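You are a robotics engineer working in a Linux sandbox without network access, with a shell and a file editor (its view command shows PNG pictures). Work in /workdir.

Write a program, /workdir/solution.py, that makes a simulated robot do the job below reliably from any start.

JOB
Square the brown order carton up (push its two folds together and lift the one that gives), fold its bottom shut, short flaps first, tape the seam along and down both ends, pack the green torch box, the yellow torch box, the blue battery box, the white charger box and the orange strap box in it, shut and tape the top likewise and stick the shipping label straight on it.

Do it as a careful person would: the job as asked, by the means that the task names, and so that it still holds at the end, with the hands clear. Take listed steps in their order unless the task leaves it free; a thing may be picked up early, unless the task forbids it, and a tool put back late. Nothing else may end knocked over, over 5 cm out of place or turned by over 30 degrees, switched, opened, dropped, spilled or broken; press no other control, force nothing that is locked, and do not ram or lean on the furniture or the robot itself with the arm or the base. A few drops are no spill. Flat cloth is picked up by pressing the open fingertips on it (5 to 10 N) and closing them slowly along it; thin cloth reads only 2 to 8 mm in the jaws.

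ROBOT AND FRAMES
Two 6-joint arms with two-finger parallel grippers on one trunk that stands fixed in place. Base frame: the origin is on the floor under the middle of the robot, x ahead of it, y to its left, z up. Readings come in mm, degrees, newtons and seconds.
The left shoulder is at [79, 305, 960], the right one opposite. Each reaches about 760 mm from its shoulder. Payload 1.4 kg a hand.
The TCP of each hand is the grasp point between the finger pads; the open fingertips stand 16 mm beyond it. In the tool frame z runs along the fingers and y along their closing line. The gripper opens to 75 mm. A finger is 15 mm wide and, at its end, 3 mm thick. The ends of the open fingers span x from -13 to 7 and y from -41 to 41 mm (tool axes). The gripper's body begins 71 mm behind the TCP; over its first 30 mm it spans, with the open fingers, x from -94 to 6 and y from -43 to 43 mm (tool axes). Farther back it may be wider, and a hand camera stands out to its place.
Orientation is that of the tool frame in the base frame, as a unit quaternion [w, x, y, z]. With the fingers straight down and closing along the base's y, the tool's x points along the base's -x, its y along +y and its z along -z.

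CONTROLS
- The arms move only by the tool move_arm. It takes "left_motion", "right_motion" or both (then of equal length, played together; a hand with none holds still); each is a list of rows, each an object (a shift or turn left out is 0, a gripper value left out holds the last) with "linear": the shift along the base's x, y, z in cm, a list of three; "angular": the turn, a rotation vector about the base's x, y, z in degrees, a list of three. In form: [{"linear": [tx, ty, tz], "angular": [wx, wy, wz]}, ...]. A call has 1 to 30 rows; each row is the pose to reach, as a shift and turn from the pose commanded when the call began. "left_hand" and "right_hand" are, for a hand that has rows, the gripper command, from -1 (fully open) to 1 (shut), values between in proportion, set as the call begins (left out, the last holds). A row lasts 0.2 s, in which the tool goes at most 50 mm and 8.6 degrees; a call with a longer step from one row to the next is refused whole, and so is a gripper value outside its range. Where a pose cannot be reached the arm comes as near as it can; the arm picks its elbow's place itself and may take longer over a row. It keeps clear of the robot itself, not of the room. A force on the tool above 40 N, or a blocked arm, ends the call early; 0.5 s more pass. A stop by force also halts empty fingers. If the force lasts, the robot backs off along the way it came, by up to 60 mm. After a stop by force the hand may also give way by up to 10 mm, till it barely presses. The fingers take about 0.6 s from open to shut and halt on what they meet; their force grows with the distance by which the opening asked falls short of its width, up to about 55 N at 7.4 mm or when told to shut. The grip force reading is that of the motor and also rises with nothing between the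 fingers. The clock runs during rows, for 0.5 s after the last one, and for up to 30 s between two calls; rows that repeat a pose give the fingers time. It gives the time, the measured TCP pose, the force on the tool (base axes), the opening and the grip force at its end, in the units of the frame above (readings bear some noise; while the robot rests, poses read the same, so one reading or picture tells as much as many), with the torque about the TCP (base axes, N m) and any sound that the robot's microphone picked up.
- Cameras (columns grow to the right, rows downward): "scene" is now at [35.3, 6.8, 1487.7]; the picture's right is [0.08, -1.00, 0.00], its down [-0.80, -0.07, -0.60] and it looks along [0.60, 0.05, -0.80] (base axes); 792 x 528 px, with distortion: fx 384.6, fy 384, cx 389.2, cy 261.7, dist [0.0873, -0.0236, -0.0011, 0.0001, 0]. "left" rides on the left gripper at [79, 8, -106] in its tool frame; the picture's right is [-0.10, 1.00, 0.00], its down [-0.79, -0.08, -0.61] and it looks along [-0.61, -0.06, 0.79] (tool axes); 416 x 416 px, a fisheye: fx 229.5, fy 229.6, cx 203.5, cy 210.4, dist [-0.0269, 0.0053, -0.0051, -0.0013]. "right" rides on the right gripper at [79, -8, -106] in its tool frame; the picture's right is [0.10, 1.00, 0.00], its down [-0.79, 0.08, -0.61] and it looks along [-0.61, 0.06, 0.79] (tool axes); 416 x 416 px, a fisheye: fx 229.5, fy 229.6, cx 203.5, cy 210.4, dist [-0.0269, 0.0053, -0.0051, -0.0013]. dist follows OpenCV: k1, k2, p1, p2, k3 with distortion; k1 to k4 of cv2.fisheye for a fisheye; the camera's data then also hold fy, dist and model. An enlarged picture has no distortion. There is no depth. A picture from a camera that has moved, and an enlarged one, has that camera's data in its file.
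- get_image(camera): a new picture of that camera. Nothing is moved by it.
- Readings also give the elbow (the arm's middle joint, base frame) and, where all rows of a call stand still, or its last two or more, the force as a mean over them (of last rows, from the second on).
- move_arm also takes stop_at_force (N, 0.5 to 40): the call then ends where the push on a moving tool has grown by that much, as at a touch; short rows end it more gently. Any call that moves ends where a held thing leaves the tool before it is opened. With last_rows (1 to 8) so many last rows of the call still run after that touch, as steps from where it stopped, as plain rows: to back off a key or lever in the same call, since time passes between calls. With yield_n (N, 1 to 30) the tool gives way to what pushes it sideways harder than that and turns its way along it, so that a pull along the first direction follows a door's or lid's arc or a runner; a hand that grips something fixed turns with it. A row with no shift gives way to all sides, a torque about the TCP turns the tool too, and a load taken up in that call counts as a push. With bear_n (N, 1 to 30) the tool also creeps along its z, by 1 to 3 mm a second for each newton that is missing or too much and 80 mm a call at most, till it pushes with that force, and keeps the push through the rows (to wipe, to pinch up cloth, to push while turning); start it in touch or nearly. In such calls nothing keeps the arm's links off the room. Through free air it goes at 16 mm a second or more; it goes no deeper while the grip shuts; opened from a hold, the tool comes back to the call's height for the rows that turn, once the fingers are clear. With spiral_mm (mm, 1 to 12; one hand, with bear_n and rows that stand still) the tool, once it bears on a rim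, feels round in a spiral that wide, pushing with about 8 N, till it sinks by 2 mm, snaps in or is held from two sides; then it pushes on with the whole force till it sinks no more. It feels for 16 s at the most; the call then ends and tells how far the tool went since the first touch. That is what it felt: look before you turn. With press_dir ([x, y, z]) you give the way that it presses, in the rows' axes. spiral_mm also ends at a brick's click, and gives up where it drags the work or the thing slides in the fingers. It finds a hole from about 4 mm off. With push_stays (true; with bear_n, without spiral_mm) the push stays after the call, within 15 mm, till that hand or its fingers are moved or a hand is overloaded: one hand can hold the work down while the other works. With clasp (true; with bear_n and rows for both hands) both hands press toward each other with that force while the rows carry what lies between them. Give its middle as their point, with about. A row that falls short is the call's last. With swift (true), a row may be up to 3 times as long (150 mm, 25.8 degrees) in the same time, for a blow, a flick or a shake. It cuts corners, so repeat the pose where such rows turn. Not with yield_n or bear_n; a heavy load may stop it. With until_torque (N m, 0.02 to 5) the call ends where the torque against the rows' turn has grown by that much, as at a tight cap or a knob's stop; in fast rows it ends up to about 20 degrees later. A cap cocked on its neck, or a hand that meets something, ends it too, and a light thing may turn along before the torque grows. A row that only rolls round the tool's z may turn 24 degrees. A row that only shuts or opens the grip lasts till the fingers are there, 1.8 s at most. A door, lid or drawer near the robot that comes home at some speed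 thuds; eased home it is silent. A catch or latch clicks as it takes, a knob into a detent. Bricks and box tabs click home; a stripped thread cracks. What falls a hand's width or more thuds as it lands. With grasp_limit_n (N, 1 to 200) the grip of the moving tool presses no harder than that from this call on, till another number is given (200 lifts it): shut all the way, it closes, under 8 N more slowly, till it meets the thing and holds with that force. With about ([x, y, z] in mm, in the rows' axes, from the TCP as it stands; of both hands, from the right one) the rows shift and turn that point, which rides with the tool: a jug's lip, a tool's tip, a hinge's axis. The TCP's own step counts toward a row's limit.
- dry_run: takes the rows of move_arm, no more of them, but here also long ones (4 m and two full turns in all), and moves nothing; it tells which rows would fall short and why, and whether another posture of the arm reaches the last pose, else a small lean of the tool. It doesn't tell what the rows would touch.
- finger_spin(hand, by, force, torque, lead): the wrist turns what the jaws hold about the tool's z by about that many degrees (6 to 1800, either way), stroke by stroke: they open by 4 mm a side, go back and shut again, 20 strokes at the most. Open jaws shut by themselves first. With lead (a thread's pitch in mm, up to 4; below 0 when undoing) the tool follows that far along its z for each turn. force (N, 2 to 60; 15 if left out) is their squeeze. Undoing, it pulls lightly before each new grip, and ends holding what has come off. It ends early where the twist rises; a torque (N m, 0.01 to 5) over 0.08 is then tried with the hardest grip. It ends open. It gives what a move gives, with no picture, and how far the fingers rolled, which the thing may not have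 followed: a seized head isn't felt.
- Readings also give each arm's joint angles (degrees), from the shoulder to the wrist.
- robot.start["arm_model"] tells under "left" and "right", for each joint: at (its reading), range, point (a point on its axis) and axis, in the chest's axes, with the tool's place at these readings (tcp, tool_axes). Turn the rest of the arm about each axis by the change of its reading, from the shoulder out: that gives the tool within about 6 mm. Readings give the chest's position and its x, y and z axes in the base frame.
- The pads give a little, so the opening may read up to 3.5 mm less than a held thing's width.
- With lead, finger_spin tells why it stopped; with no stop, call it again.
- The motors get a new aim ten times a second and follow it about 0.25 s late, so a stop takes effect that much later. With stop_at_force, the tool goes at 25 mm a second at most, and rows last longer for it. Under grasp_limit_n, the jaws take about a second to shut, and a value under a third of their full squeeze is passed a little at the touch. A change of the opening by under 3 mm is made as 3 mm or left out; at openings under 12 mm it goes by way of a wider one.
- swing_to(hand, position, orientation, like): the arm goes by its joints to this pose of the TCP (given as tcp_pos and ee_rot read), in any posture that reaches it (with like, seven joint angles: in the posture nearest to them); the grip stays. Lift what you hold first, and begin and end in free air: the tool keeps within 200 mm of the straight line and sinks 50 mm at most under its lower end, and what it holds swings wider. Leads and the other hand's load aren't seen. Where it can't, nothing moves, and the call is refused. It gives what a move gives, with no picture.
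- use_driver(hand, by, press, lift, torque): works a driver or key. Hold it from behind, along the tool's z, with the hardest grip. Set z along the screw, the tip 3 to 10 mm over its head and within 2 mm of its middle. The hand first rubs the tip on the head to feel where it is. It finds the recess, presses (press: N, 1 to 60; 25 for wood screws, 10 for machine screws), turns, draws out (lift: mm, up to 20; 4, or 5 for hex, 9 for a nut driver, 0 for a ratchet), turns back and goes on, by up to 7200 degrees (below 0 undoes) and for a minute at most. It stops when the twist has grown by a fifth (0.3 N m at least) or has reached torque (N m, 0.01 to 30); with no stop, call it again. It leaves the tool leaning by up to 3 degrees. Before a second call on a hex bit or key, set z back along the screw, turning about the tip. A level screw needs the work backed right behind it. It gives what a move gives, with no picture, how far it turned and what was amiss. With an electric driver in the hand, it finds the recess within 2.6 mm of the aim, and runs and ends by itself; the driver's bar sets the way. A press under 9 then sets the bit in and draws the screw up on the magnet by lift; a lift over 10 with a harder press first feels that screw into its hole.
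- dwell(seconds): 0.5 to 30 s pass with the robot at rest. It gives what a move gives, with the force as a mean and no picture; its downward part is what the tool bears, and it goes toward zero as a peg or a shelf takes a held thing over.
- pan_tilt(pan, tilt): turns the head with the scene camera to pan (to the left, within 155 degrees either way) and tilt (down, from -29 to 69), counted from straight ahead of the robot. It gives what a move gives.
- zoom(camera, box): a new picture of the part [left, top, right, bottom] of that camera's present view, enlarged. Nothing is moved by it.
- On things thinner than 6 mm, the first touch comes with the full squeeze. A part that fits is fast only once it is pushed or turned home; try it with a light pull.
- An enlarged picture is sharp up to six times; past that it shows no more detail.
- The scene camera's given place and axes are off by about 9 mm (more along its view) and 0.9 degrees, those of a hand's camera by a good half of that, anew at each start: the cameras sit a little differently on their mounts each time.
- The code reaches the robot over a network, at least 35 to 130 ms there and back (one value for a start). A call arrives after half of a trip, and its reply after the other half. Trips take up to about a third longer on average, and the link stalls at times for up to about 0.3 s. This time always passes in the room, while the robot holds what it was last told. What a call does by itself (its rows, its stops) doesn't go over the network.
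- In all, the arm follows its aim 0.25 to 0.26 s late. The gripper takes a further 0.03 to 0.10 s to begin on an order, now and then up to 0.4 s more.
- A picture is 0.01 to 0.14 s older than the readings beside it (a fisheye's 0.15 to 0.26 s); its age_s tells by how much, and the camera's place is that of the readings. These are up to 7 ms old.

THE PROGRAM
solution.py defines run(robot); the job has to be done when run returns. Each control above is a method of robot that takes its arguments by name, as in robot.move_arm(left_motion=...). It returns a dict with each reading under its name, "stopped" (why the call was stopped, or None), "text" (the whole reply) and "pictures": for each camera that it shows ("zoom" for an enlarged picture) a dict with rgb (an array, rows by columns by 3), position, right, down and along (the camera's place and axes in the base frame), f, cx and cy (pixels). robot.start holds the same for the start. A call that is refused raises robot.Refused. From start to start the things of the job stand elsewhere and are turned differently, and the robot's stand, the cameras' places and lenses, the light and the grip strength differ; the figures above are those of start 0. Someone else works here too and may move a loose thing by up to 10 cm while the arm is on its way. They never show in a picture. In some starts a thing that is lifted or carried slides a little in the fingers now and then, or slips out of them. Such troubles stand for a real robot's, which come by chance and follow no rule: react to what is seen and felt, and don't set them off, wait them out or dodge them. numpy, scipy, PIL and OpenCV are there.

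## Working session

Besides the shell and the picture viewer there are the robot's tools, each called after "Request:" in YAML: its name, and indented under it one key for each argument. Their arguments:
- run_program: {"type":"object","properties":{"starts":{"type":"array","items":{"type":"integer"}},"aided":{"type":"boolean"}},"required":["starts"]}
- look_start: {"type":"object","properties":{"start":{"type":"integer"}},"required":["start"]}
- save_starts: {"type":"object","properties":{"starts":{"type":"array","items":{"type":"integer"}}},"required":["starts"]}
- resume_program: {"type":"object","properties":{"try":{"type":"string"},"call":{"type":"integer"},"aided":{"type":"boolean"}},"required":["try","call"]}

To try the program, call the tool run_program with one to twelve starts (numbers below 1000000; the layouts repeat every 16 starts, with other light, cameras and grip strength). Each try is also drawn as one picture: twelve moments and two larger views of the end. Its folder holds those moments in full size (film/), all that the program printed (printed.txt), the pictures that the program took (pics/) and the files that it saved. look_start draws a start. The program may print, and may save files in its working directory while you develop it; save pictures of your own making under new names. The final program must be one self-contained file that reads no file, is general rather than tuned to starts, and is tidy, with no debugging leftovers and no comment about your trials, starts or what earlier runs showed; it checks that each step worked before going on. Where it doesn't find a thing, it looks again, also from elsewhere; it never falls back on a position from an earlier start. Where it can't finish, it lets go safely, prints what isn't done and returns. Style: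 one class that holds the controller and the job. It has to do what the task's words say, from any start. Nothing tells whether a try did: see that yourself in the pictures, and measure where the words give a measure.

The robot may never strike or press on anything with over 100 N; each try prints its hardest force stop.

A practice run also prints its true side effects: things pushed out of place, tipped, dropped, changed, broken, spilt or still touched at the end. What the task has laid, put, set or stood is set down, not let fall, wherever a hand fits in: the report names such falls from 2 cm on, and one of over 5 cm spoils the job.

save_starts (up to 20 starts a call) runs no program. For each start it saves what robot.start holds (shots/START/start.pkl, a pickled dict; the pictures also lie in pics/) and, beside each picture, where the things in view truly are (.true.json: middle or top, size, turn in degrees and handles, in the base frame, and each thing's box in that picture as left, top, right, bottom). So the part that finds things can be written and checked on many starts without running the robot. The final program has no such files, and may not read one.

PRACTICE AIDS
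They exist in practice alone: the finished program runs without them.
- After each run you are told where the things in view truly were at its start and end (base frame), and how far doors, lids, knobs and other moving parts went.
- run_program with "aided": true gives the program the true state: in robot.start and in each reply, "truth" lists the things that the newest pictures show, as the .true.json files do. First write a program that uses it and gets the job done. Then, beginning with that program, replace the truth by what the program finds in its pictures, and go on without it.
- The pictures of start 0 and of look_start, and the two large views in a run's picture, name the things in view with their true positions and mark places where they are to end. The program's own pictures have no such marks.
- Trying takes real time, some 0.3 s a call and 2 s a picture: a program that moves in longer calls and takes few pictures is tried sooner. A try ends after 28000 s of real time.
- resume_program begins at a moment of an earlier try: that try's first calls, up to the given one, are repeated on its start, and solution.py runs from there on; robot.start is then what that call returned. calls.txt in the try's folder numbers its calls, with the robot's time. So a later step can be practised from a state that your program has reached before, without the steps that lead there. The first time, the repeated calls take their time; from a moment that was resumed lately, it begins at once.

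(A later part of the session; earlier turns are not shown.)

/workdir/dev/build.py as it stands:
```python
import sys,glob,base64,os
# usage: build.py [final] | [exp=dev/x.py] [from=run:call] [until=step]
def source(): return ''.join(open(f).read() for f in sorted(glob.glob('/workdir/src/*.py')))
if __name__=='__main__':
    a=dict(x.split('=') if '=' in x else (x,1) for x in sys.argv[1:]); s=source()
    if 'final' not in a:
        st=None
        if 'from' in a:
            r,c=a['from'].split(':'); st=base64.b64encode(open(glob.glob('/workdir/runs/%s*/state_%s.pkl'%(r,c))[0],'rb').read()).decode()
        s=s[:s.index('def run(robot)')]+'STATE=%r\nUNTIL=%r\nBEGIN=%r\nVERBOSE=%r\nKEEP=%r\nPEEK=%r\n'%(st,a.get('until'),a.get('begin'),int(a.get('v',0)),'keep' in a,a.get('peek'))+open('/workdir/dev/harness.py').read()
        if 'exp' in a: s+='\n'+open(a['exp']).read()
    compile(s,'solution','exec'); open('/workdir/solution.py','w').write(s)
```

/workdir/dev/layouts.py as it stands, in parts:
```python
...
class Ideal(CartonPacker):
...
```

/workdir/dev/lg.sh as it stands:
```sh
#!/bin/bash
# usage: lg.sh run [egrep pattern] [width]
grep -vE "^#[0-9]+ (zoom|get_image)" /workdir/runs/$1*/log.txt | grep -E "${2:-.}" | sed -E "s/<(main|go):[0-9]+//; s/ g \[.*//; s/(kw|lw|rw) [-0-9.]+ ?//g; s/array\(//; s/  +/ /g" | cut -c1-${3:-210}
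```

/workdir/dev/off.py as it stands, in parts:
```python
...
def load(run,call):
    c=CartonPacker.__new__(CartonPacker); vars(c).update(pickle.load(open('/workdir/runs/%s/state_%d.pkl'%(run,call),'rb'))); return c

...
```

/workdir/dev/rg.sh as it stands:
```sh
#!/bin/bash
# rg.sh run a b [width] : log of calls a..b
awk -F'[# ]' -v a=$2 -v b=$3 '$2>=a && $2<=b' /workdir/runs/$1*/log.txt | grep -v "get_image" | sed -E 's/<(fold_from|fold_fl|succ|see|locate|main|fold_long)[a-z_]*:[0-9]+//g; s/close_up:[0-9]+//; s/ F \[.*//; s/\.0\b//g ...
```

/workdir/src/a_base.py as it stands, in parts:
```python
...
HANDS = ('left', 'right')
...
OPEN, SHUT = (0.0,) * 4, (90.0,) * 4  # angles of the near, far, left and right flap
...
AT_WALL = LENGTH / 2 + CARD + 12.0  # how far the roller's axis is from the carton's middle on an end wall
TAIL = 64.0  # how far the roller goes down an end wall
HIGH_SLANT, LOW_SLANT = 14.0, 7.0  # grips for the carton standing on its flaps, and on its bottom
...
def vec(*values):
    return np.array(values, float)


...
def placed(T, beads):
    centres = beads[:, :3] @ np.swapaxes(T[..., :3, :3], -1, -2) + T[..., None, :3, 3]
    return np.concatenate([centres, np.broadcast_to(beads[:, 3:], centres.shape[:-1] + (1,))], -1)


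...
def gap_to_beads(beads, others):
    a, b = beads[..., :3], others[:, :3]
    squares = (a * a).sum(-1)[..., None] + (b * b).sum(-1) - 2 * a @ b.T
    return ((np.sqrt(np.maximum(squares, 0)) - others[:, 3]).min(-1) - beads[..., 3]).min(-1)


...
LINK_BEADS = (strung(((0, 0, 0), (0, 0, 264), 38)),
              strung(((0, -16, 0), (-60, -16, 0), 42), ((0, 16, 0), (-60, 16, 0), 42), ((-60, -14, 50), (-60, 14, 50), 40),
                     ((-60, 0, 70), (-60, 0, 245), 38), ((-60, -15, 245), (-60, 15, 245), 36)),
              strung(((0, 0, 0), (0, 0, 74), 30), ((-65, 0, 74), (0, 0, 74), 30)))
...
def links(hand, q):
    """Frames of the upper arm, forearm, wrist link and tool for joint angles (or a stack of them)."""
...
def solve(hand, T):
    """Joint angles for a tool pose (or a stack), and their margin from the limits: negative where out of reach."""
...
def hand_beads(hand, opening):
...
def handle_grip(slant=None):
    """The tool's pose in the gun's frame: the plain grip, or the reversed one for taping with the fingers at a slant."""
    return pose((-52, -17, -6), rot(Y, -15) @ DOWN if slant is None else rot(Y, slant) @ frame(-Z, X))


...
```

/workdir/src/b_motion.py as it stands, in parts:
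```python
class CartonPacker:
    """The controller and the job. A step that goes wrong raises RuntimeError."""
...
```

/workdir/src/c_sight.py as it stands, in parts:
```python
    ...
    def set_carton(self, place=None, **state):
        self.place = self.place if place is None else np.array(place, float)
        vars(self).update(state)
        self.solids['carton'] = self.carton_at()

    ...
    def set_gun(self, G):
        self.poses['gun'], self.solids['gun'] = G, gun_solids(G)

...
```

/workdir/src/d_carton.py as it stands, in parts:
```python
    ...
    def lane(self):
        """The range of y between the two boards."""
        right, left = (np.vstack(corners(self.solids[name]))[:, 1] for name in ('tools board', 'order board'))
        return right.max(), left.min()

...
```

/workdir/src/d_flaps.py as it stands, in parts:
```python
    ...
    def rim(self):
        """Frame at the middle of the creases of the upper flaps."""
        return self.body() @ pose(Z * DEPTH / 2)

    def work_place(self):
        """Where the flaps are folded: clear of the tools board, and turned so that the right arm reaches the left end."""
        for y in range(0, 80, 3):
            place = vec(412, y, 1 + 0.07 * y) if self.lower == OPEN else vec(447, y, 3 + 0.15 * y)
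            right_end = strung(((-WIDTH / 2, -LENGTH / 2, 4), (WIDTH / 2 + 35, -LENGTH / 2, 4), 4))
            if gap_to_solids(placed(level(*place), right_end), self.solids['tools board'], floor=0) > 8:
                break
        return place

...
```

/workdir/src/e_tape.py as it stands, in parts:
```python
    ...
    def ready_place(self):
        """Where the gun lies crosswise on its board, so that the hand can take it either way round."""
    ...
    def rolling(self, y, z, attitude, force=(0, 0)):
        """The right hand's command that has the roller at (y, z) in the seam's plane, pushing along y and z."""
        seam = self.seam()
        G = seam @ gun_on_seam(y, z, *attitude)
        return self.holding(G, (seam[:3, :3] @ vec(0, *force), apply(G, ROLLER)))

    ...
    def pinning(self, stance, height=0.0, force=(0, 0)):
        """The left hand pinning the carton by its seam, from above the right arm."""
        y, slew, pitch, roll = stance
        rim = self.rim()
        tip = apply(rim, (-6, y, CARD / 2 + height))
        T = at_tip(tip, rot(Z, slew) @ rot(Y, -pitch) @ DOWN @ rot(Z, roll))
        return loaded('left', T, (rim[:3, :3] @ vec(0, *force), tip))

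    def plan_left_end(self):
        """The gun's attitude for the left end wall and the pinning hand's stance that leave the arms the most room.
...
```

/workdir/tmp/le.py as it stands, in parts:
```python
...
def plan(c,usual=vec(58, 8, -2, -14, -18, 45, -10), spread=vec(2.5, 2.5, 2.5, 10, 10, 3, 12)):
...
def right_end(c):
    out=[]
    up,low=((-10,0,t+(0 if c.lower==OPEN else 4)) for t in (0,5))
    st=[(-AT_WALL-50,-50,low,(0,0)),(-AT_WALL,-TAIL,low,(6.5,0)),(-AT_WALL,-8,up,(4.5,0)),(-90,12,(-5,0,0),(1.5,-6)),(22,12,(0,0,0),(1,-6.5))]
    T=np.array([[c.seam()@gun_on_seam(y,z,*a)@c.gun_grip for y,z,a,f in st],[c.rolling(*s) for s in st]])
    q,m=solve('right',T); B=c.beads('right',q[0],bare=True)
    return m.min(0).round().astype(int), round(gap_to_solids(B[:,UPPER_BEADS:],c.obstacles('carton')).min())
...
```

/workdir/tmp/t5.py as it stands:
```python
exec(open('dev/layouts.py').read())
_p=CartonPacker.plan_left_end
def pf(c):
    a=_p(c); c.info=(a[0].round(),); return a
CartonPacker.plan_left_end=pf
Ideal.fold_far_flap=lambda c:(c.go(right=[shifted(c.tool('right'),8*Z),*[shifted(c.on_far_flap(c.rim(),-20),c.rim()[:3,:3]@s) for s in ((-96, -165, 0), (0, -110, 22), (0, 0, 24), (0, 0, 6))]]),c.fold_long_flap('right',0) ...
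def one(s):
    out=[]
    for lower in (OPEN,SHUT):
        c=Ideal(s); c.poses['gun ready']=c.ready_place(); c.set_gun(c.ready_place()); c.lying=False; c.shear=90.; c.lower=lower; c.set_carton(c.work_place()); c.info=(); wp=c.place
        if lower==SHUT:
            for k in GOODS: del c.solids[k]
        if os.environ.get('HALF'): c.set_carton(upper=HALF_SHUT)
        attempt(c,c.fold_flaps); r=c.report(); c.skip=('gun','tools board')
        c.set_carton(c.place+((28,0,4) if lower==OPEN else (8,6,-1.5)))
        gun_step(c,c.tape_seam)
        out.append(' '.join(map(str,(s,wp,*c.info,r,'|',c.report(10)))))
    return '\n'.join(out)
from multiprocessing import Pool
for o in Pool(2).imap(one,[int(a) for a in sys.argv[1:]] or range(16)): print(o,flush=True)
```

```bash
cd /workdir; cat > tmp/le2.py <<'E'
exec(open('tmp/le.py').read().split("if __name__")[0])
for s in (0,3,10):
    lower=OPEN
    c=Ideal(s); c.set_gun(c.ready_place()); c.lying=False; c.shear=90.; c.lower=lower; c.upper=SHUT
    del c.solids['gun']; c.gun_grip=handle_grip(HIGH_SLANT); c.opening={'left':0,'right':23}
    c.roller_error=vec(5,-12,10)
    x0,y0,w0=c.work_place(); print('S',s,'lane',np.round(c.lane()),x0,y0,w0)
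    for dx in (28,48,60):
        for yaw in (w0,w0+4):
            c.set_carton((x0+dx,y0+4,yaw)); print(c.place.round(),*plan(c),'| right',*right_end(c))
E
python3 tmp/le2.py; grep -l . runs/138_*/log.txt | while read f; do echo $f $(grep -n "step" $f | head -0); done | head -0; bash dev/lg.sh 138_start48 'STEP|step' 150 | head -30
```

```text
S 0 lane [-208.  302.] 412.0 0.0 1.0
[440.   4.   1.] [ 56  11  -4  -9 -17  46  -9] [ 21  40  21 119  40] | right [19 10 18 28 23] 64
[440.   4.   5.] [ 58   8  -1  -8 -21  47 -12] [ 17  37  20 132  58] | right [19 11 19 30 25] 68
[460.   4.   1.] [ 56  12  -5 -12 -17  46 -11] [ 22  46  23 114  36] | right [18 10 17 28 25] 74
[460.   4.   5.] [ 58   9  -3  -9 -20  47 -12] [ 20  43  21 123  53] | right [18 12 18 30 27] 78
[472.   4.   1.] [ 56  13  -6 -11 -17  46 -11] [ 21  47  21 121  34] | right [18 11 17 28 26] 81
[472.   4.   5.] [ 59  10  -4  -9 -19  47 -11] [ 21  45  22 117  51] | right [18 12 18 30 28] 86
S 3 lane [-205.  300.] 412.0 0.0 1.0
[440.   4.   1.] [ 56  11  -4  -9 -17  46  -9] [ 21  40  21 119  40] | right [19 10 18 28 23] 64
[440.   4.   5.] [ 58   8  -1  -8 -21  47 -12] [ 17  37  20 132  58] | right [19 11 19 30 25] 68
[460.   4.   1.] [ 56  12  -5 -12 -17  46 -11] [ 22  46  23 114  36] | right [18 10 17 28 25] 74
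[460.   4.   5.] [ 58   9  -3  -9 -20  47 -12] [ 20  43  21 123  53] | right [18 12 18 30 27] 78
[472.   4.   1.] [ 56  13  -6 -11 -17  46 -11] [ 21  47  21 121  34] | right [18 11 17 28 26] 81
[472.   4.   5.] [ 59  10  -4  -9 -19  47 -11] [ 21  45  22 117  51] | right [18 12 18 30 28] 86
S 10 lane [-115.  381.] 412.0 24.0 2.68
[440.  28.   3.] [ 54  13  -6 -10 -13  48 -11] [ 15  37  16 100  29] | right [19 10 17 27 24] 67
[440.  28.   7.] [ 57  11  -1  -8 -16  48  -9] [ 12  30  15 134  46] | right [18 11 18 29 26] 72
[460.  28.   3.] [ 53  13  -7 -14 -11  47  -8] [ 19  41  13 105  26] | right [18 10 16 27 26] 79
[460.  28.   7.] [ 56  11  -4  -9 -15  47  -8] [ 14  37  17 119  42] | right [18 12 17 29 28] 83
[472.  28.   3.] [ 53  13  -7 -15 -13  46 -10] [ 21  44   6 116  26] | right [18 11 16 28 27] 86
[472.  28.   7.] [ 56  11  -5 -10 -14  47  -8] [ 16  40  18 115  39] | right [18 12 17 29 29] 91
#0 STEP 0 find the things t=0
#35 STEP 1 lay the tape gun ready t=17
#49 STEP 2 square the carton up t=56
#72 STEP 3 stand it bottom up t=116
#81 STEP 4 fold the bottom shut t=138
#143 STEP 5 tape the bottom t=236
#186 STEP 6 tip it over t=346
#195 STEP 7 stand it upright t=370
#204 STEP 8 pack the green box t=393
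#236 STEP 8 pack the green box t=456
#251 STEP 8 pack the green box t=479
#284 STEP 9 pack the yellow box t=541
#317 STEP 10 pack the blue box t=602
#344 STEP 11 pack the white box t=653
#367 STEP 12 pack the orange box t=697
#390 STEP 13 fold the top shut t=741
#442 STEP 14 tape the top t=838
#485 STEP 15 put the tape gun back t=951
#499 STEP 16 lay the label on the carton t=978
#527 STEP 17 rub the label down t=1026
#565 END step 18 t=1118 cpu=70
```

```bash
cd /workdir; python3 dev/build.py >/dev/null; python3 tmp/t5.py 0 2 10 8 14 2>&1 | cut -c1-420 | grep -v "^[0-9]* \[447"; sed -i 's/place = vec(412, y, 1 + 0.07 \* y)/place = vec(438, y, 1 + 0.07 * y)/' src/d_flaps.py; python3 dev/build.py >/dev/null; echo; python3 tmp/t5.py 0 2 10 8 14 2>&1 | cut -c1-420| grep -v "^[0-9]* \[447"
```

```text
0 [412.   0.   1.] [60.  5. -3.] travel:1124: ik=0; fold_short_flaps:1416: ik=3; fold_short_flaps:1428: ik=0; ERR the short flaps do not go down [('fold_flaps', 1472), ('fold_from_open', 1435), ('fold_short_flaps', 1430)]: ik=-99 | travel:847: ik=1; travel:1124: carton=-1; travel:1725: carton=10; tape_seam:1726: arms=8; tape_left_end:1685: arms=-19; tape_left_end:1686: arms=-17; tape_seam:1730: ik=1
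2 [412.    45.     4.15] [58. 10. -2.] ERR the short flaps do not go down [('fold_flaps', 1472), ('fold_from_open', 1435), ('fold_short_flaps', 1430)]: ik=-99 | travel:1124: carton=-1; travel:1725: carton=9; tape_seam:1726: arms=3; tape_left_end:1678: arms=2; tape_left_end:1685: arms=-11; tape_left_end:1686: arms=-9; tape_seam:1730: ik=0
10 [412.    24.     2.68] [59.  8. -2.] travel:1124: ik=4; fold_short_flaps:1428: ik=4; ERR the short flaps do not go down [('fold_flaps', 1472), ('fold_from_open', 1435), ('fold_short_flaps', 1430)]: ik=-99 | travel:847: ik=4; travel:1124: carton=-1; travel:1725: carton=9; tape_seam:1726: arms=6; tape_left_end:1678: arms=6; tape_left_end:1685: arms=-14; tape_left_end:1686: arms=-12; tape_seam:1730: ik=0
8 [412.   0.   1.] [60.  5. -3.] travel:1124: ik=0; fold_short_flaps:1416: ik=3; fold_short_flaps:1428: ik=0; ERR the short flaps do not go down [('fold_flaps', 1472), ('fold_from_open', 1435), ('fold_short_flaps', 1430)]: ik=-99 | travel:847: ik=1; travel:1124: carton=-1; travel:1725: carton=10; tape_seam:1726: arms=8; tape_left_end:1685: arms=-19; tape_left_end:1686: arms=-17; tape_seam:1730: ik=1
14 [412.   0.   1.] [60.  5. -3.] travel:1124: ik=0; fold_short_flaps:1416: ik=3; fold_short_flaps:1428: ik=0; ERR the short flaps do not go down [('fold_flaps', 1472), ('fold_from_open', 1435), ('fold_short_flaps', 1430)]: ik=-99 | travel:847: ik=1; travel:1124: carton=-1; travel:1725: carton=10; tape_seam:1726: arms=8; tape_left_end:1685: arms=-19; tape_left_end:1686: arms=-17; tape_seam:1730: ik=1

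0 [438.   0.   1.] [61.  7. -5.] travel:1124: ik=0; fold_short_flaps:1416: ik=2; fold_short_flaps:1428: ik=0; ERR the short flaps do not go down [('fold_flaps', 1472), ('fold_from_open', 1435), ('fold_short_flaps', 1430)]: ik=-99 | travel:847: ik=1; travel:1124: carton=-1; travel:1725: carton=9; tape_left_end:1685: arms=-17; tape_left_end:1686: arms=-15; tape_seam:1730: ik=2
2 [438.    48.     4.36] [58. 12. -5.] travel:1124: ik=2; spread_flaps:1383: ik=4; fold_short_flaps:1428: ik=5; ERR the short flaps do not go down [('fold_flaps', 1472), ('fold_from_open', 1435), ('fold_short_flaps', 1430)]: ik=-99 | travel:847: ik=5; travel:1124: carton=-1; travel:1725: carton=7; tape_seam:1726: arms=7; tape_left_end:1678: arms=4; tape_left_end:1685: arms=-6; tape_left_end:1686: arms=-4; tape_seam:1
10 [438.    24.     2.68] [60. 10. -4.] travel:1124: ik=2; fold_short_flaps:1416: ik=4; fold_short_flaps:1428: ik=2; ERR the short flaps do not go down [('fold_flaps', 1472), ('fold_from_open', 1435), ('fold_short_flaps', 1430)]: ik=-99 | travel:847: ik=2; travel:1124: carton=-1; travel:1725: carton=6; tape_left_end:1678: arms=10; tape_left_end:1685: arms=-8; tape_left_end:1686: arms=-6; tape_seam:1730: ik=1
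8 [438.   0.   1.] [61.  7. -5.] travel:1124: ik=0; fold_short_flaps:1416: ik=2; fold_short_flaps:1428: ik=0; ERR the short flaps do not go down [('fold_flaps', 1472), ('fold_from_open', 1435), ('fold_short_flaps', 1430)]: ik=-99 | travel:847: ik=1; travel:1124: carton=-1; travel:1725: carton=9; tape_left_end:1685: arms=-17; tape_left_end:1686: arms=-15; tape_seam:1730: ik=2
14 [438.   0.   1.] [61.  7. -5.] travel:1124: ik=0; fold_short_flaps:1416: ik=2; fold_short_flaps:1428: ik=0; ERR the short flaps do not go down [('fold_flaps', 1472), ('fold_from_open', 1435), ('fold_short_flaps', 1430)]: ik=-99 | travel:847: ik=1; travel:1124: carton=-1; travel:1725: carton=9; tape_left_end:1685: arms=-17; tape_left_end:1686: arms=-15; tape_seam:1730: ik=2
```

```bash
cd /workdir; python3 - <<'E'
s=open('tmp/t5.py').read()
s=s.replace("def one(s):","""_fs=CartonPacker.fold_short_flaps
def fs(c):
    g=c.go_both; n=[0]
    def gb(p,**k):
        n[0]+=1
        if n[0]>(6 if c.lower==OPEN else 3): raise StopIteration
        g(p,**k)
    c.go_both=gb
    try: _fs(c)
    except StopIteration: pass
    finally: del c.go_both
    return c.rim()
Ideal.fold_short_flaps=fs
def one(s):""")
s=s.replace("for lower in (OPEN,SHUT):","for lower in [(OPEN,SHUT)[int(k)] for k in os.environ.get('LOW','01')]:")
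open('tmp/t5.py','w').write(s)
E
LOW=0 python3 tmp/t5.py 0 2 10  2>&1 | cut -c1-520; sed -i 's/place = vec(438, y/place = vec(412, y/' src/d_flaps.py; python3 dev/build.py >/dev/null; echo;  LOW=0 python3 tmp/t5.py 0 2 10  2>&1 | cut -c1-520; sed -i 's/place = vec(412, y/place = vec(438, y/' src/d_flaps.py
```

```text
0 [438.   0.   1.] [61.  7. -5.] travel:1124: ik=0; gb:13: ik=2 | tape_along:1670: arms=8; tape_seam:1716: arms=8; tape_left_end:1685: arms=-17; tape_left_end:1686: arms=-15; tape_seam:1730: ik=2
2 [438.    48.     4.36] [58. 12. -5.] travel:1124: ik=2; spread_flaps:1383: ik=4 | tape_along:1670: arms=8; tape_seam:1716: arms=8; tape_seam:1726: arms=7; tape_left_end:1678: arms=4; tape_left_end:1685: arms=-6; tape_left_end:1686: arms=-4; tape_seam:1730: ik=0
10 [438.    24.     2.68] [60. 10. -4.] travel:1124: ik=2; gb:13: ik=4 | tape_along:1670: arms=8; tape_seam:1716: arms=8; tape_left_end:1678: arms=10; tape_left_end:1685: arms=-8; tape_left_end:1686: arms=-6; tape_seam:1730: ik=1

0 [412.   0.   1.] [60.  5. -3.] travel:1124: ik=0; gb:13: ik=3 | tape_along:1670: arms=9; tape_seam:1716: arms=10; tape_seam:1726: arms=8; tape_left_end:1685: arms=-19; tape_left_end:1686: arms=-17; tape_seam:1730: ik=1
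2 [412.    45.     4.15] [58. 10. -2.]  | tape_seam:1726: arms=3; tape_left_end:1678: arms=2; tape_left_end:1685: arms=-11; tape_left_end:1686: arms=-9; tape_seam:1730: ik=0
10 [412.    24.     2.68] [59.  8. -2.] travel:1124: ik=4 | tape_along:1670: arms=10; tape_seam:1716: arms=10; tape_seam:1726: arms=6; tape_left_end:1678: arms=6; tape_left_end:1685: arms=-14; tape_left_end:1686: arms=-12; tape_seam:1730: ik=0
```

```bash
cd /workdir; bash dev/rg.sh 138_start50 478 500 330
```

```text
#478 ! roll:1550<_roll:2170 heard: rip
#478 roll:1550<_roll:2170 r p 454.1 42. 1055.3 lag -0.8 3.5 -16.5
#478 ROLL 22 12 1 -6.5 -> -2. 21.8 8.9 rip
#479 tape_seam:1697 l p 437.3 180.4 904.8 lag 1.9 -0.1 3.9
#480 travel:829<tape_seam:1698 l p 356.3 437.9 1330.3 lag -1.1 -0.2 0.7
#481 ! roll:1550<_roll:2170 heard: snap
#481 roll:1550<_roll:2170 r p 405.4 230.6 988.7 lag -1.5 4. 13.4
#481 ROLL 50 12 0 -5.5 -> -4.8 46.9 -1.6 snap
#482 zoom 546 68 790 -80 90 kbf 90 ktf 89.8 ftf 90.2 lbf 89.7 ltf 89.9 lw 91.3
#482 see_carton 453.9 53.5 9.7 90 err -2. 1.4 0. -0.3 0
#483 zoom <sight_gun:1567 546 68 790 -80 90 kbf 90 ktf 89.8 ftf 90.2 lbf 89.7 ltf 89.9 lw 91.3
#483 ROLL sight 17.7 -13.4 0.2 centre err 5.2 -13.3 9.2 -66 -67 91 91
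#484 ! roll:1550<_roll:2170 heard: rip rip
#484 roll:1550<_roll:2170 r p 381.6 313.6 989. lag -2.9 4.1 -5.1
#484 ROLL 110 12 1 -6.5 -> 0. 116.1 10.9 rip rip
#485 zoom 546 68 790 -80 90 ktf 89.8 ftf 90.2 lbf 89.7 ltf 89.9 lw 91.3
#485 see_carton 455.1 53.9 10. 90 err -0.7 1.8 0. -0 0
#486 roll:1550<_roll:2170 r p 373.1 307.1 992.5 lag 1.4 -2. -4.9
#486 ROLL 110 12 0 -6 -> 1.4 114.2 12.4 
#487 travel:829<tape_seam:1706 l p 434.3 60.2 880.3 lag 0.2 0.2 -2.5
#488 ! tape_seam:1707 left hand out of reach approached as far as the arm can: row 7 row 7: the arm would meet the other arm; short by 9 mm and 2 degrees
#489 ! tape_seam:1707 left hand out of reach approached as far as the arm can: row 1 row 1: the arm would meet the other arm; short by 8 mm and 1 degrees
#490 ! tape_seam:1707 left hand out of reach approached as far as the arm can: row 1 row 1: the arm would meet the other arm; short by 8 mm and 1 degrees
#491 ! tape_seam:1707 left hand out of reach approached as far as the arm can: row 1 row 1: the arm would meet the other arm; short by 8 mm and 1 degrees
#493 Trouble an arm cannot go where it should tape_seam:1707
#494 back_off:838<let_go:2030 l p 437.6 58.3 879.2 lag 1.2 -1. 3.3
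#495 ! back_off:838<let_go:2030 right hand out of reach approached as far as the arm can: row 6 row 6: the arm would meet the other arm; short by 13 mm and 0 degrees
#497 back_off:838<let_go:2030 r p 369.3 310.8 984. lag 2.6 -2. 51.7
#498 travel:829<let_go:2035 l p 357.1 438.4 1330.7 lag -1.9 -0.8 0.2
#499 ! travel:829<lay_gun:1495 heard: snap
#500 travel:829<lay_gun:1495 r p 397. -251.8 829.4 lag 11.4 -5.1 12. 
```

```bash
cd /workdir; cat dev/off.py; ls runs/138_start50 | grep -c state; sed -n '/^def hand_beads/,/^def at_tip/p' src/a_base.py; grep -n "LINK_BEADS\|UPPER_BEADS =" -A6 src/a_base.py | head -40; grep -l "meet the other arm" runs/*/log.txt | tr '\n' ' '
```

```text
# offline: state + picture of a call
import sys,glob,pickle,json,re,os
sys.path.insert(0,'/workdir/dev')
from build import source
exec(source())
np.set_printoptions(precision=2,suppress=True,linewidth=200)
from picn import pics_of
def load(run,call):
    c=CartonPacker.__new__(CartonPacker); vars(c).update(pickle.load(open('/workdir/runs/%s/state_%d.pkl'%(run,call),'rb'))); return c

def view_of(run,call,c):
    f=pics_of(run)[call]; j=json.load(open(f[:-3]+'json')); v={k:np.array(x) if isinstance(x,list) else x for k,x in j.items()}
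    v['rgb']=cv2.imread(f)[...,::-1].copy(); return remounted(v,c.mount)
import time
class Fake:
    """ideal arms: they reach every row"""
    class Refused(Exception): pass
    def __init__(s):
        s.T={h:forward(h,PARKED) for h in HANDS}; s.w={h:0. for h in HANDS}; s.hook=None; s.clock=0.; s.start=s.reply()
    def reply(s):
        r=dict(stopped=None,text='',clock=s.clock)
        for h in HANDS:
            x,y,z,w=Rotation.from_matrix(s.T[h][:3,:3]).as_quat(); r.update({h+'_tcp_pos':s.T[h][:3,3].copy(),h+'_ee_rot':[w,x,y,z],h+'_grip_width':s.w[h],h+'_joint angles':[0]*7,h+'_ft_force':[0,0,0]})
        return r
    def move_arm(s,**k):
        A=dict(s.T); hands=[h for h in HANDS if h+'_motion' in k]
        for h in hands:
            if h+'_hand' in k: s.w[h]=(1-k[h+'_hand'])*37.5
        for i in range(len(k[hands[0]+'_motion'])):
            for h in hands:
                row=k[h+'_motion'][i]; s.T[h]=pose(A[h][:3,3]+10*np.array(row['linear']),from_rotvec(row['angular'])@A[h][:3,:3])
            s.clock+=.2
            if s.hook: s.hook(hands)
        s.clock+=.5; return s.reply()
    def __getattr__(s,n): return lambda **k:s.reply()
580
def hand_beads(hand, opening):
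    camera = (85, 8 * SIDE[hand], -118)
    parts = [((-44, 0, -170), (-44, 0, -95), 31), ((-20, -20, -80), (-20, 20, -80), 27), ((-68, -20, -80), (-68, 20, -80), 27),
             ((-90, 0, -112), (-90, 0, -112), 22), (camera, camera, 24), ((15, 0, -118), (55, 0, -118), 14)]
    for side in (1, -1):
        for back, z, out, radius in ((-72, -55, 10, 15), (-38, -33, 6, 12), (-20, -12, 3, 8), (0, 9, 1, 6)):
            y = side * (opening / 2 + out)
            parts.append(((back, y, z), (7 - radius, y, z), radius))
    return strung(*parts)


def at_tip(tip, R, x=-3.0, y=0.0):
198:LINK_BEADS = (strung(((0, 0, 0), (0, 0, 264), 38)),
199-              strung(((0, -16, 0), (-60, -16, 0), 42), ((0, 16, 0), (-60, 16, 0), 42), ((-60, -14, 50), (-60, 14, 50), 40),
200-                     ((-60, 0, 70), (-60, 0, 245), 38), ((-60, -15, 245), (-60, 15, 245), 36)),
201-              strung(((0, 0, 0), (0, 0, 74), 30), ((-65, 0, 74), (0, 0, 74), 30)))
202:UPPER_BEADS = len(LINK_BEADS[0]) + 8  # upper arm and elbow: these stay clear of the bench
203-TRUNK = [solid(pose(), (-110, 0, 900), (280, 400, 1400)), solid(pose(), (0, 0, 435), (330, 560, 870))]
204-
205-
206-def links(hand, q):
207-    """Frames of the upper arm, forearm, wrist link and tool for joint angles (or a stack of them)."""
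208-    sign = -SIDE[hand]
runs/127_start16/log.txt runs/136_start18/log.txt runs/136_start24/log.txt runs/138_start50/log.txt 
```

```bash
cd /workdir; cat > tmp/aa.py <<'E'
exec(open('dev/off.py').read())
import collections
def parts(c,h,T):
    q=solve(h,T)[0]; L=links(h,q)
    hb=hand_beads(h,c.opening[h])
    P={'up':placed(L[0],LINK_BEADS[0]),'fore':placed(L[1],LINK_BEADS[1]),'wrist':placed(L[2],LINK_BEADS[2])}
    cam=hb[:,0]>10; fing=(hb[:,2]>-60)
    P['cam']=placed(L[3],hb[cam]); P['fing']=placed(L[3],hb[fing&~cam]); P['body']=placed(L[3],hb[~fing&~cam])
    return P
def gaps(c,A):
    l,r=(parts(c,h,A[h]) for h in HANDS)
    return {(a,b):float(gap_to_beads(l[a],r[b])) for a in l for b in r}
if __name__=='__main__':
  best=collections.defaultdict(list)
  for d in sorted(glob.glob('runs/13[0-9]_*'))+glob.glob('runs/127_*'):
    run=d[5:]
    try: log=open(d+'/log.txt').read()
    except: continue
    bad={int(n) for n in re.findall(r'#(\d+) ! .*meet the other',log)}
    calls={int(n) for n in re.findall(r'#(\d+) (?:roll|tape_seam)\S* [lr] p',log)}
    for n in sorted(calls|bad):
        try: c=load(run,n+(n in bad))
        except: continue
        if np.linalg.norm(c.aim['left'][:3,3]-c.aim['right'][:3,3])>450: continue
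        g=gaps(c,c.aim)
        if n in bad:
            if n-1 not in bad: print('REFUSED',run,n,[(k,round(v)) for k,v in sorted(g.items(),key=lambda kv:kv[1])[:4]])
        elif not any(0<n-b<8 for b in bad):
            for k,v in g.items():
                if v<30: best[k].append((round(v),run[:3]+run[9:],n))
  for k,v in best.items(): print(k,sorted(v)[:6])
E
python3 tmp/aa.py
```

```text
REFUSED 136_start18 161 [(('up', 'wrist'), -3), (('fore', 'wrist'), 3), (('up', 'fore'), 6), (('up', 'body'), 6)]
REFUSED 136_start18 166 [(('fore', 'wrist'), -31), (('fore', 'fore'), 30), (('fore', 'body'), 30), (('up', 'wrist'), 39)]
REFUSED 136_start18 168 [(('fore', 'wrist'), -33), (('fore', 'fore'), 17), (('fore', 'body'), 27), (('up', 'wrist'), 40)]
REFUSED 136_start18 170 [(('fore', 'wrist'), -31), (('fore', 'fore'), 8), (('fore', 'body'), 25), (('up', 'wrist'), 41)]
REFUSED 136_start18 179 [(('body', 'fore'), 78), (('fing', 'fore'), 83), (('cam', 'body'), 93), (('fing', 'wrist'), 94)]
REFUSED 136_start24 182 [(('up', 'wrist'), -1), (('up', 'body'), 13), (('fore', 'wrist'), 21), (('up', 'fore'), 28)]
REFUSED 136_start24 242 [(('up', 'wrist'), -5), (('up', 'body'), 9), (('fore', 'wrist'), 13), (('up', 'fore'), 32)]
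REFUSED 136_start24 248 [(('fore', 'wrist'), -1), (('fore', 'fore'), 37), (('up', 'wrist'), 44), (('cam', 'cam'), 47)]
REFUSED 136_start24 250 [(('fore', 'wrist'), -14), (('fore', 'fore'), 32), (('body', 'cam'), 34), (('cam', 'cam'), 36)]
REFUSED 138_start50 438 [(('fore', 'fore'), 22), (('up', 'wrist'), 29), (('wrist', 'fore'), 37), (('fore', 'wrist'), 42)]
REFUSED 138_start50 445 [(('fore', 'fore'), 16), (('fore', 'wrist'), 27), (('up', 'wrist'), 31), (('fore', 'cam'), 38)]
REFUSED 138_start50 488 [(('fore', 'fore'), 22), (('up', 'wrist'), 29), (('wrist', 'fore'), 40), (('fore', 'wrist'), 44)]
REFUSED 138_start50 495 [(('fore', 'fore'), 15), (('fore', 'wrist'), 27), (('up', 'wrist'), 29), (('wrist', 'fore'), 41)]
REFUSED 138_start50 561 [(('fore', 'fore'), 23), (('up', 'wrist'), 32), (('wrist', 'fore'), 40), (('fore', 'wrist'), 45)]
REFUSED 138_start50 568 [(('fore', 'fore'), 15), (('fore', 'wrist'), 30), (('up', 'wrist'), 31), (('fore', 'cam'), 38)]
REFUSED 127_start16 157 [(('up', 'wrist'), 31), (('up', 'body'), 42), (('up', 'fore'), 48), (('fore', 'wrist'), 52)]
REFUSED 127_start16 159 [(('up', 'wrist'), 26), (('up', 'body'), 39), (('fore', 'wrist'), 41), (('up', 'fore'), 43)]
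REFUSED 127_start16 161 [(('up', 'wrist'), 21), (('fore', 'wrist'), 31), (('up', 'body'), 34), (('cam', 'fore'), 39)]
REFUSED 127_start16 163 [(('up', 'wrist'), 21), (('fore', 'wrist'), 31), (('up', 'body'), 34), (('cam', 'fore'), 39)]
REFUSED 127_start16 165 [(('up', 'wrist'), 21), (('fore', 'wrist'), 31), (('up', 'body'), 34), (('cam', 'fore'), 39)]
REFUSED 127_start16 167 [(('up', 'wrist'), 20), (('fore', 'wrist'), 30), (('up', 'body'), 32), (('up', 'fore'), 39)]
REFUSED 127_start16 169 [(('up', 'wrist'), 20), (('fore', 'wrist'), 30), (('up', 'body'), 32), (('up', 'fore'), 39)]
('up', 'wrist') [(0, '13624', 192), (0, '13624', 196), (12, '13624', 195), (14, '13624', 197), (17, '13616', 165), (20, '13850', 175)]
('fore', 'fore') [(20, '13724', 192), (22, '13724', 465), (23, '13724', 194), (23, '13724', 463), (23, '13856', 458), (24, '13856', 456)]
('fore', 'wrist') [(17, '13850', 174), (19, '13724', 192), (22, '13856', 202), (22, '13858', 174), (24, '13852', 172), (25, '13624', 192)]
('up', 'body') [(13, '13624', 192), (13, '13624', 196), (21, '13624', 197), (24, '13624', 195)]
('cam', 'cam') [(25, '13624', 194)]
('cam', 'fore') [(22, '13631', 236), (25, '13631', 232), (27, '13631', 228)]
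('fore', 'cam') [(29, '13724', 465)]
('body', 'cam') [(22, '13726', 491), (23, '13726', 551), (23, '13726', 611), (28, '13726', 487), (29, '13726', 547), (29, '13726', 607)]
('up', 'fore') [(25, '13850', 175), (30, '13850', 178)]
```

```bash
cd /workdir; cat > tmp/ab.py <<'E'
exec(open('tmp/aa.py').read().split("if __name__")[0])
for run,n in (('138_start50',486),('138_start50',436),('138_start56',455),('138_start50',171)):
    c=load(run,n); att,st=c.plan_left_end(); print(run,n,c.place.round(),att.round(),st.round(),c.roller_error.round())
    for y,z,f in ((110,12,(0,-6)),(128,12,(1,-3.5)),(136,10,(1,-2.5)),(141,0,(.5,-1.5)),(141,-10,(-.5,-.5)),(AT_WALL,-16,(-7,0)),(AT_WALL,-TAIL,(-7,-1.5)),(AT_WALL+3,-TAIL+8,(0,0))):
        R=c.rolling(y,z,att,f); out=[]
        for pf in ((0,0),(0,-5),(3,-9)):
            g=gaps(c,{'left':c.pinning(st,0,pf),'right':R}); k=min(g,key=g.get); out.append('%s-%s %.0f'%(*k,g[k]))
        print('  ',y,z,f,out,round(float(solve('right',R)[1])))
E
python3 tmp/ab.py
```

```text
138_start50 486 [455.  54.  10.] [53. 14.  3.] [  4. -11.  51.   5.] [ 18. -13.   0.]
   110 12 (0, -6) ['fore-fore 25', 'fore-fore 21', 'fore-fore 18'] 27
   128 12 (1, -3.5) ['up-wrist 21', 'up-wrist 18', 'up-wrist 15'] 15
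   136 10 (1, -2.5) ['up-wrist 20', 'up-wrist 17', 'up-wrist 14'] 10
   141 0 (0.5, -1.5) ['up-wrist 21', 'up-wrist 19', 'up-wrist 16'] 7
   141 -10 (-0.5, -0.5) ['up-wrist 26', 'up-wrist 23', 'up-wrist 20'] 7
   140.5 -16 (-7, 0) ['fore-fore 23', 'fore-fore 18', 'fore-fore 15'] 8
   140.5 -64.0 (-7, -1.5) ['cam-cam 35', 'fore-fore 32', 'body-cam 24'] 9
   143.5 -56.0 (0, 0) ['up-wrist 35', 'up-wrist 32', 'up-wrist 30'] 6
138_start50 436 [456.  54.  10.] [53. 14.  2.] [  4. -13.  51.   3.] [ 16. -14.   3.]
   110 12 (0, -6) ['fore-fore 27', 'fore-fore 23', 'fore-fore 18'] 25
   128 12 (1, -3.5) ['up-wrist 22', 'up-wrist 19', 'up-wrist 16'] 13
   136 10 (1, -2.5) ['up-wrist 21', 'up-wrist 18', 'up-wrist 15'] 8
   141 0 (0.5, -1.5) ['up-wrist 23', 'up-wrist 20', 'up-wrist 17'] 5
   141 -10 (-0.5, -0.5) ['up-wrist 27', 'up-wrist 24', 'up-wrist 21'] 5
   140.5 -16 (-7, 0) ['fore-fore 24', 'fore-fore 19', 'fore-fore 15'] 6
   140.5 -64.0 (-7, -1.5) ['cam-cam 35', 'fore-fore 33', 'body-cam 23'] 6
   143.5 -56.0 (0, 0) ['up-wrist 36', 'up-wrist 34', 'up-wrist 31'] 4
138_start56 455 [448.   4.   4.] [58.  8. -0.] [-10. -15.  47.  -8.] [ 12.   3. -12.]
   110 12 (0, -6) ['fore-fore 28', 'fore-fore 24', 'fore-fore 24'] 29
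   128 12 (1, -3.5) ['fore-fore 31', 'fore-fore 28', 'up-wrist 25'] 17
   136 10 (1, -2.5) ['up-wrist 32', 'up-wrist 29', 'up-wrist 25'] 12
   141 0 (0.5, -1.5) ['up-wrist 35', 'up-wrist 32', 'up-wrist 29'] 9
   141 -10 (-0.5, -0.5) ['up-wrist 39', 'fore-fore 34', 'fore-fore 31'] 9
   140.5 -16 (-7, 0) ['fore-fore 34', 'fore-fore 28', 'fore-fore 23'] 10
   140.5 -64.0 (-7, -1.5) ['fore-fore 38', 'fore-fore 36', 'fore-fore 37'] 9
   143.5 -56.0 (0, 0) ['fore-fore 49', 'fore-fore 48', 'up-wrist 46'] 7
138_start50 171 [422.  40.   4.] [55. 13. -1.] [ -8. -15.  48.  -9.] [ 16. -10.   1.]
   110 12 (0, -6) ['fore-wrist 24', 'fore-wrist 20', 'fore-wrist 17'] 26
   128 12 (1, -3.5) ['fore-wrist 22', 'fore-wrist 21', 'fore-wrist 19'] 13
   136 10 (1, -2.5) ['fore-wrist 25', 'up-wrist 21', 'up-wrist 17'] 8
   141 0 (0.5, -1.5) ['up-wrist 25', 'up-wrist 21', 'up-wrist 18'] 6
   141 -10 (-0.5, -0.5) ['up-wrist 28', 'up-wrist 24', 'up-wrist 20'] 7
   140.5 -16 (-7, 0) ['fore-fore 41', 'fore-fore 36', 'fore-fore 31'] 9
   140.5 -64.0 (-7, -1.5) ['up-fore 53', 'up-fore 52', 'body-cam 36'] 12
   143.5 -56.0 (0, 0) ['up-wrist 31', 'up-wrist 28', 'up-wrist 25'] 9
```

```bash
cd /workdir; cat dev/build.py; cat dev/e91.py; cat dev/harness.py 2>/dev/null | head -150; bash dev/rg.sh 138_start56 450 475 200
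```

```text
import sys,glob,base64,os
# usage: build.py [final] | [exp=dev/x.py] [from=run:call] [until=step]
def source(): return ''.join(open(f).read() for f in sorted(glob.glob('/workdir/src/*.py')))
if __name__=='__main__':
    a=dict(x.split('=') if '=' in x else (x,1) for x in sys.argv[1:]); s=source()
    if 'final' not in a:
        st=None
        if 'from' in a:
            r,c=a['from'].split(':'); st=base64.b64encode(open(glob.glob('/workdir/runs/%s*/state_%s.pkl'%(r,c))[0],'rb').read()).decode()
        s=s[:s.index('def run(robot)')]+'STATE=%r\nUNTIL=%r\nBEGIN=%r\nVERBOSE=%r\nKEEP=%r\nPEEK=%r\n'%(st,a.get('until'),a.get('begin'),int(a.get('v',0)),'keep' in a,a.get('peek'))+open('/workdir/dev/harness.py').read()
        if 'exp' in a: s+='\n'+open(a['exp']).read()
    compile(s,'solution','exec'); open('/workdir/solution.py','w').write(s)
def main(c):
    c.spread_flaps=lambda:None; c.slide_carton=lambda *a,**k:None
    try: c.fold_flaps()
    finally: c.say(c.brief(),loud=True)
import pickle, base64, time, traceback, sys
np.set_printoptions(precision=1, suppress=True, linewidth=220)
class Dev(CartonPacker):
    def __init__(s, robot):
        super().__init__(robot); s.calls=0; s.truth={}; s.done=0; s.log=open('log.txt','w')
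        if STATE: vars(s).update(pickle.loads(base64.b64decode(STATE)))
        else: s.note(robot.start)
        if isinstance(s.tint,dict): s.tint=s.tint['scene']; s.fresh=True
    def say(s,*a,loud=False):
        print('#%d'%s.calls,*a,file=s.log,flush=True)
        if loud or VERBOSE: print('#%d'%s.calls,*a)
    def save(s):
        d={k:v for k,v in vars(s).items() if k not in('robot','log') and not callable(v)}; d['reading']={k:v for k,v in s.reading.items() if k not in('pictures','truth','arm_model','text')}
        pickle.dump(d,open('state_%d.pkl'%s.calls,'wb'))
    def note(s,r):
        for t in r.get('truth') or []: s.truth[t['name'].replace('brown order ','')]=dict(t,call=s.calls)
    def where(s):
        f=sys._getframe(2); names=[]
        while f:
            if f.f_code.co_name not in('call','send','play','go','flaps','go_both','wrapped','work','run','<module>','<lambda>') and f.f_globals is globals(): names.append('%s:%d'%(f.f_code.co_name,f.f_lineno))
            f=f.f_back
        return '<'.join(names[:2])
    def call(s,control,**k):
        s.save(); s.calls+=1; r=super().call(control,**k); s.note(r)
        extra=[l for l in r['text'].split('\n') if not l.startswith(('clock','left_','right_','chest','head','stops so far','left joints','right joints')) and control=='move_arm']
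        if extra: s.say('!',s.where(),extra,loud='heard' not in extra[0])
        if control in('zoom','get_image'): print('#%d'%s.calls,control,s.where(),s.brief(),file=s.log,flush=True)
        return r
    def brief(s):
        t={n:v for n,v in s.truth.items() if v['call']==s.calls}; c=t.get('carton')
        return (c and (c['centre'],c['yaw'],c['tilt'])), ' '.join('%s %g'%(''.join(w[0] if w!='back' else 'k' for w in n.split()[1:]),v['now']) for n,v in sorted(t.items()) if 'now' in v)
    def play(s,rows,grip=None,**k):
        w=s.where(); super().play(rows,grip,**k)
        for h in rows: print('#%d'%s.calls,w,h[0],'p',s.tool(h)[:3,3],'lag',s.lag(h),'F',np.array(s.reading[h+'_ft_force']),'w',s.width(h),'q',solve(h,s.tool(h))[0].round().astype(int),file=s.log,flush=True)
        if any(w.startswith(k+':') or k=='fold_long_flap' and k in w for k in (PEEK or '').split(',') if k): s.peek(w)
    def peek(s,tag):
        # practice only: one more picture, to log the truth
        if not PEEK: return
        P=s.body()[:3,3]+Z*60; s.close_up(P,330); t=s.truth; g=t.get('red tape gun'); o=[]
        if s.load['right'] is not None and g and g['call']==s.calls and s.gun_grip is not None:
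            G=s.tool('right')@inverse(s.gun_grip); o=['gun err',G[:3,3]-g['centre'],'roller',apply(inverse(s.rim()),apply(G,ROLLER)),g['yaw'],g['tilt']]
        s.say('peek',tag,s.brief(),*o,s.sounds.count('rip'),s.box_truth())
    def box_truth(s):
        b=s.true_body(); o=[]
        for k in GOODS:
            t=[v for n,v in s.truth.items() if n.startswith(k) and 'size' in v]
            if t and t[0]['call']==s.calls:
                p=np.array(t[0]['centre'])
                if s.load['left'] is not None and np.linalg.norm(p-s.tool('left')[:3,3])<70: o.append('%s HELD %s'%(k[0],apply(inverse(s.tool('left')),p)))
                if b and np.abs(p-b[0])[:2].max()<125: o.append('%s %s y%d t%d'%(k[0],p-b[0]*(1,1,0),wrap(t[0]['yaw']-b[1]-90,180),t[0]['tilt']))
        return ' '.join(o)
    def true_body(s):
        t=s.truth; w=[t.get('carton %s wall'%n) for n in('left','right')]
        if all(w) and all(x['call']==s.calls for x in w):
            d=np.subtract(w[0]['centre'],w[1]['centre']); return np.mean([x['centre'] for x in w],0),np.degrees(np.arctan2(-d[0],d[1])),w[0]['now']
        c=t.get('carton')
        if c and c['call']==s.calls and not s.lying and s.shear>88:
            yaw=wrap(c['yaw']+90,180); u=rot(Z,yaw)@X; p=np.array(c['centre']); return p-u*91.5*np.sign(u@(p-s.body()[:3,3])),yaw,0
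    def compare(s,name,args):
        key={'see_gun':('gun','red tape gun'),'see_label':('label','shipping label'),'see_box':(args and args[0],)*2}.get(name)
        if key:
            t=[v for n,v in s.truth.items() if n.startswith(key[1]) and 'size' in v]; P=s.poses[key[0]]
            if t: s.say(name,key[0],P[:3,3],'err',P[:3,3]-t[0]['centre'],'%.1f'%wrap(heading(P)-t[0]['yaw'],90),loud=t[0]['call']==s.calls and np.linalg.norm(P[:3,3]-t[0]['centre'])>5)
        elif name in('see_carton','see_tube'):
            b=s.true_body(); s.say(name,s.place,'%.1f'%s.shear,b and ('err',s.body()[:3,3]-b[0],round(float(wrap(s.place[2]-b[1],180)),1),b[2]))
        elif name=='see_boards':
            t=s.truth.get('order board'); P=s.poses['order board']; B=s.poses['tools board']
            s.say('order',t and (P[:2,3]-t['centre'][:2],round(wrap(heading(P)-t['yaw'],180),1)),'tools',B[:2,3],round(heading(B),1),'label in board',apply(inverse(B),s.poses['label'][:3,3]),'card','card' in s.solids and s.solids['card'][0][0][:3,3])
    def steps(s):
        all_=super().steps()
        def wrap_step(i,name,step):
            def go():
                s.done=i; s.say('STEP',i,name,'t=%.0f'%s.reading['clock'])
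                try: step()
                except RuntimeError as e: s.say('Trouble',repr(e)[12:],'<'.join('%s:%d'%(f.name,f.lineno) for f in traceback.extract_tb(e.__traceback__)[:0:-1] if f.name not in('play','go','wrapped','go_both','<lambda>')),loud=True); raise
                s.done=i+1; s.save()
            return name,go
        first=int(BEGIN) if BEGIN else s.done
        return [wrap_step(i,*x) for i,x in enumerate(all_) if first<=i<(int(UNTIL) if UNTIL else 99)]
def _moved(s,k,v):
    r=CartonPacker.box_has_moved(s,k,v); s.say('moved?',k,r,loud=r); return r
Dev.box_has_moved=_moved
def _hook(name):
    def wrapped(s,*a,**k):
        r=getattr(CartonPacker,name)(s,*a,**k); s.compare(name,a); return r
    setattr(Dev,name,wrapped)
for _n in dir(CartonPacker):
    if _n.startswith('see_'): _hook(_n)
def main(c): c.work()
def run(robot):
    c=Dev(robot)
    try:
        if vars(c).pop('fresh',0): c.overview()
        main(c)
    except Exception as e: c.say('FAILED',repr(e),'<'.join('%s:%d'%(f.name,f.lineno) for f in traceback.extract_tb(e.__traceback__)[:-7:-1]),loud=True)
    c.save(); c.say('END step %d t=%.0f cpu=%.0f'%(c.done,c.reading['clock'],time.process_time()),loud=True)
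    if not KEEP: robot.get_image(camera='scene'); robot.pan_tilt(pan=150,tilt=-29)
def _label(s,L,profile):
    r=CartonPacker.label_at(s,L,profile); t=s.truth.get('shipping label'); b=s.true_body()
    s.say('label_at',r[0][:3,3],'%.1f fit %.2f'%(heading(r[0]),r[1]),t and t['call']==s.calls and (t['centre'],t['yaw'],t['tilt']),b and (b[0],round(float(b[1]),1))); return r
Dev.label_at=_label
def _roll(s,*a,**k):
    r=CartonPacker.roll(s,*a,**k); s.say('ROLL',a[-1][:2],a[-1][3:] and a[-1][3],'->',r[0],[x for x in s.sounds if x]); return r
Dev.roll=_roll
def _sight(s,*a,**k):
    CartonPacker.sight_gun(s,*a,**k); g=s.truth.get('red tape gun'); G=shifted(s.held_gun(),s.roller_error)
    s.say('ROLL sight',s.roller_error,g and g['call']==s.calls and ('centre err',G[:3,3]-g['centre'],g['yaw'],round(heading(G)),g['tilt'],round(float(np.degrees(np.arccos(G[2,2]))))))
Dev.sight_gun=_sight
def ends(c):
    """practice only: both hand cameras look at the end walls"""
    W=c.body(); goals={}
    for h,sd in SIDE.items():
        best=None
        for az,el,dist in itertools.product((20,35,50),(25,40),(230,270)):
            d=rot(Z,c.place[2]+sd*az)@vec(0,sd*np.cos(np.radians(el)),np.sin(np.radians(el))); wall=W[:3,3]+sd*125*rot(Z,c.place[2])@Y; eye=wall+dist*d
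            for roll in range(0,360,30):
                R=frame(-d,rot(d,roll)@Z)@frame(vec(-0.45,0,0.89),X).T; T=pose(eye-R@vec(79,0,-106),R); r=min(c.room(h,T[None],c.obstacles(),0)[0],30)-0.2*az
                if best is None or r>best[0]: best=(r,T)
        goals[h]=best[1]
    for h in HANDS:
        c.travel(**{h:goals[h]},grip={h:75}); c.call('get_image',camera=h); c.park(h)
#450 zoom 538 9 790 -87 90 ktf 90.2 ftf 90.2 lbf 89.7 ltf 90 lw 89.9
#450 see_carton 440.5 1.3 6.2 90 err -6.1 -2.9 0. 3.2 0
#451 zoom <sight_gun:1567 538 9 790 -87 90 ktf 90.2 ftf 90.2 lbf 89.7 ltf 90 lw 89.9
#451 ROLL sight 12.1 2.6 -11.6 centre err 3.9 1.8 -3.3 -74 -74 93 94
#452 ! roll:1550<_roll:2170 heard: rip rip
#452 roll:1550<_roll:2170 r p 399.7 250. 1009.1 lag -3.2 4.3 -8.7
#452 ROLL 110 12 1 -6.5 -> 2.6 119.1 12.8 rip rip
#453 zoom 538 9 790 -87 90 ktf 90.2 ftf 90.2 lbf 89.7 ltf 90 lw 89.9
#453 see_carton 444. 3.6 4.2 90 err -2.6 -0.6 0. 1.2 0
#454 roll:1550<_roll:2170 r p 403.6 251.8 1004.6 lag -1.4 1.9 -8.3
#454 ROLL 110 12 0 -6 -> 1.5 113.1 13.9 
#455 travel:829<tape_seam:1706 l p 429.8 -4.2 881.2 lag -0.5 1.1 -2.5
#456 tape_seam:1707 l p 432.9 11.1 849. lag -47.8 39.2 -59.2
#457 roll:1550<_roll:2170 r p 401.3 283.6 978.5 lag 0.4 -1.2 27.9
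#457 ROLL 141 -10 -0.5 -0.5 -> -0.4 140.3 -7.5 
#458 ! roll:1550<_roll:2170 heard: rip
#458 roll:1550<_roll:2170 r p 403.6 279.2 974.6 lag 16.9 -31.5 7. 
#458 ROLL 140.5 -16 -7 0 -> -0.9 134.2 -10.1 rip
#459 ! roll:1550<_roll:2170 heard: rip snap rip
#459 roll:1550<_roll:2170 r p 402.5 279.1 922.5 lag 18. -31.7 -1. 
#459 ROLL 140.5 -64 -7 -1.5 -> -2.4 135.3 -63.4 rip snap rip
#460 roll:1550<_roll:2170 r p 400.7 289. 932.8 lag -0.3 -0. 32.5
#460 ROLL 143.5 -56 -> 1.6 145.9 -53.2 
#461 tape_seam:1709 l p 427.5 -1.6 876. lag 1.9 -1.6 2.8
#462 travel:829<tape_seam:1710 l p 358.4 437.2 1330.5 lag -3.2 0.4 0.5
#463 ! roll:1550<_roll:2170 heard: snap
#463 roll:1550<_roll:2170 r p 441.4 -13.8 1091.5 lag -2.1 -2.1 30.9
#463 ROLL 0 40 -> 3.2 3.8 43.4 snap
#465 travel:829<lay_gun:1495 r p 313.4 -301.8 836.7 lag 6. -7.5 4.1
#466 lay_gun:1496<tape_seam:1712 r p 311.4 -301.6 774.3 lag -0.5 -1.1 -2.3
#467 grip:736<lay_gun:1498 r p 311.6 -301.6 774.3 lag -0.6 -1.1 -2.3
#468 lay_gun:1500<tape_seam:1712 r p 311. -302.9 854.4 lag 0. 0.2 2.6
#469 travel:829<park:841 l p 120. 567.7 1049.1 lag -4.1 -0.9 -0.2
#470 travel:829<park:841 r p 117.9 -565.6 1047.3 lag -1.9 -1.3 1.6
#471 zoom 538 9 790 -87 90 
#471 see_carton 449.8 3.4 3. 90 err 3.2 -0.8 0. -0 0
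#472 zoom <tape_shows:1681 538 9 790 -87 90 
#472 STEP 15 put the tape gun back t=984
#473 zoom None 
#473 see_gun gun 320.9 -354.3 777. err 1.9 -1.3 0. 0
#474 travel:829<take_gun:1477 r p 307.6 -300.8 858.3 lag 1.8 -0.1 -2.3
#475 zoom None kbf 90 ktf 90.2 ftf 90.2 rtf 90 
#475 see_gun gun 319. -355.8 777. err 0. -2.8 0. -1.1
```

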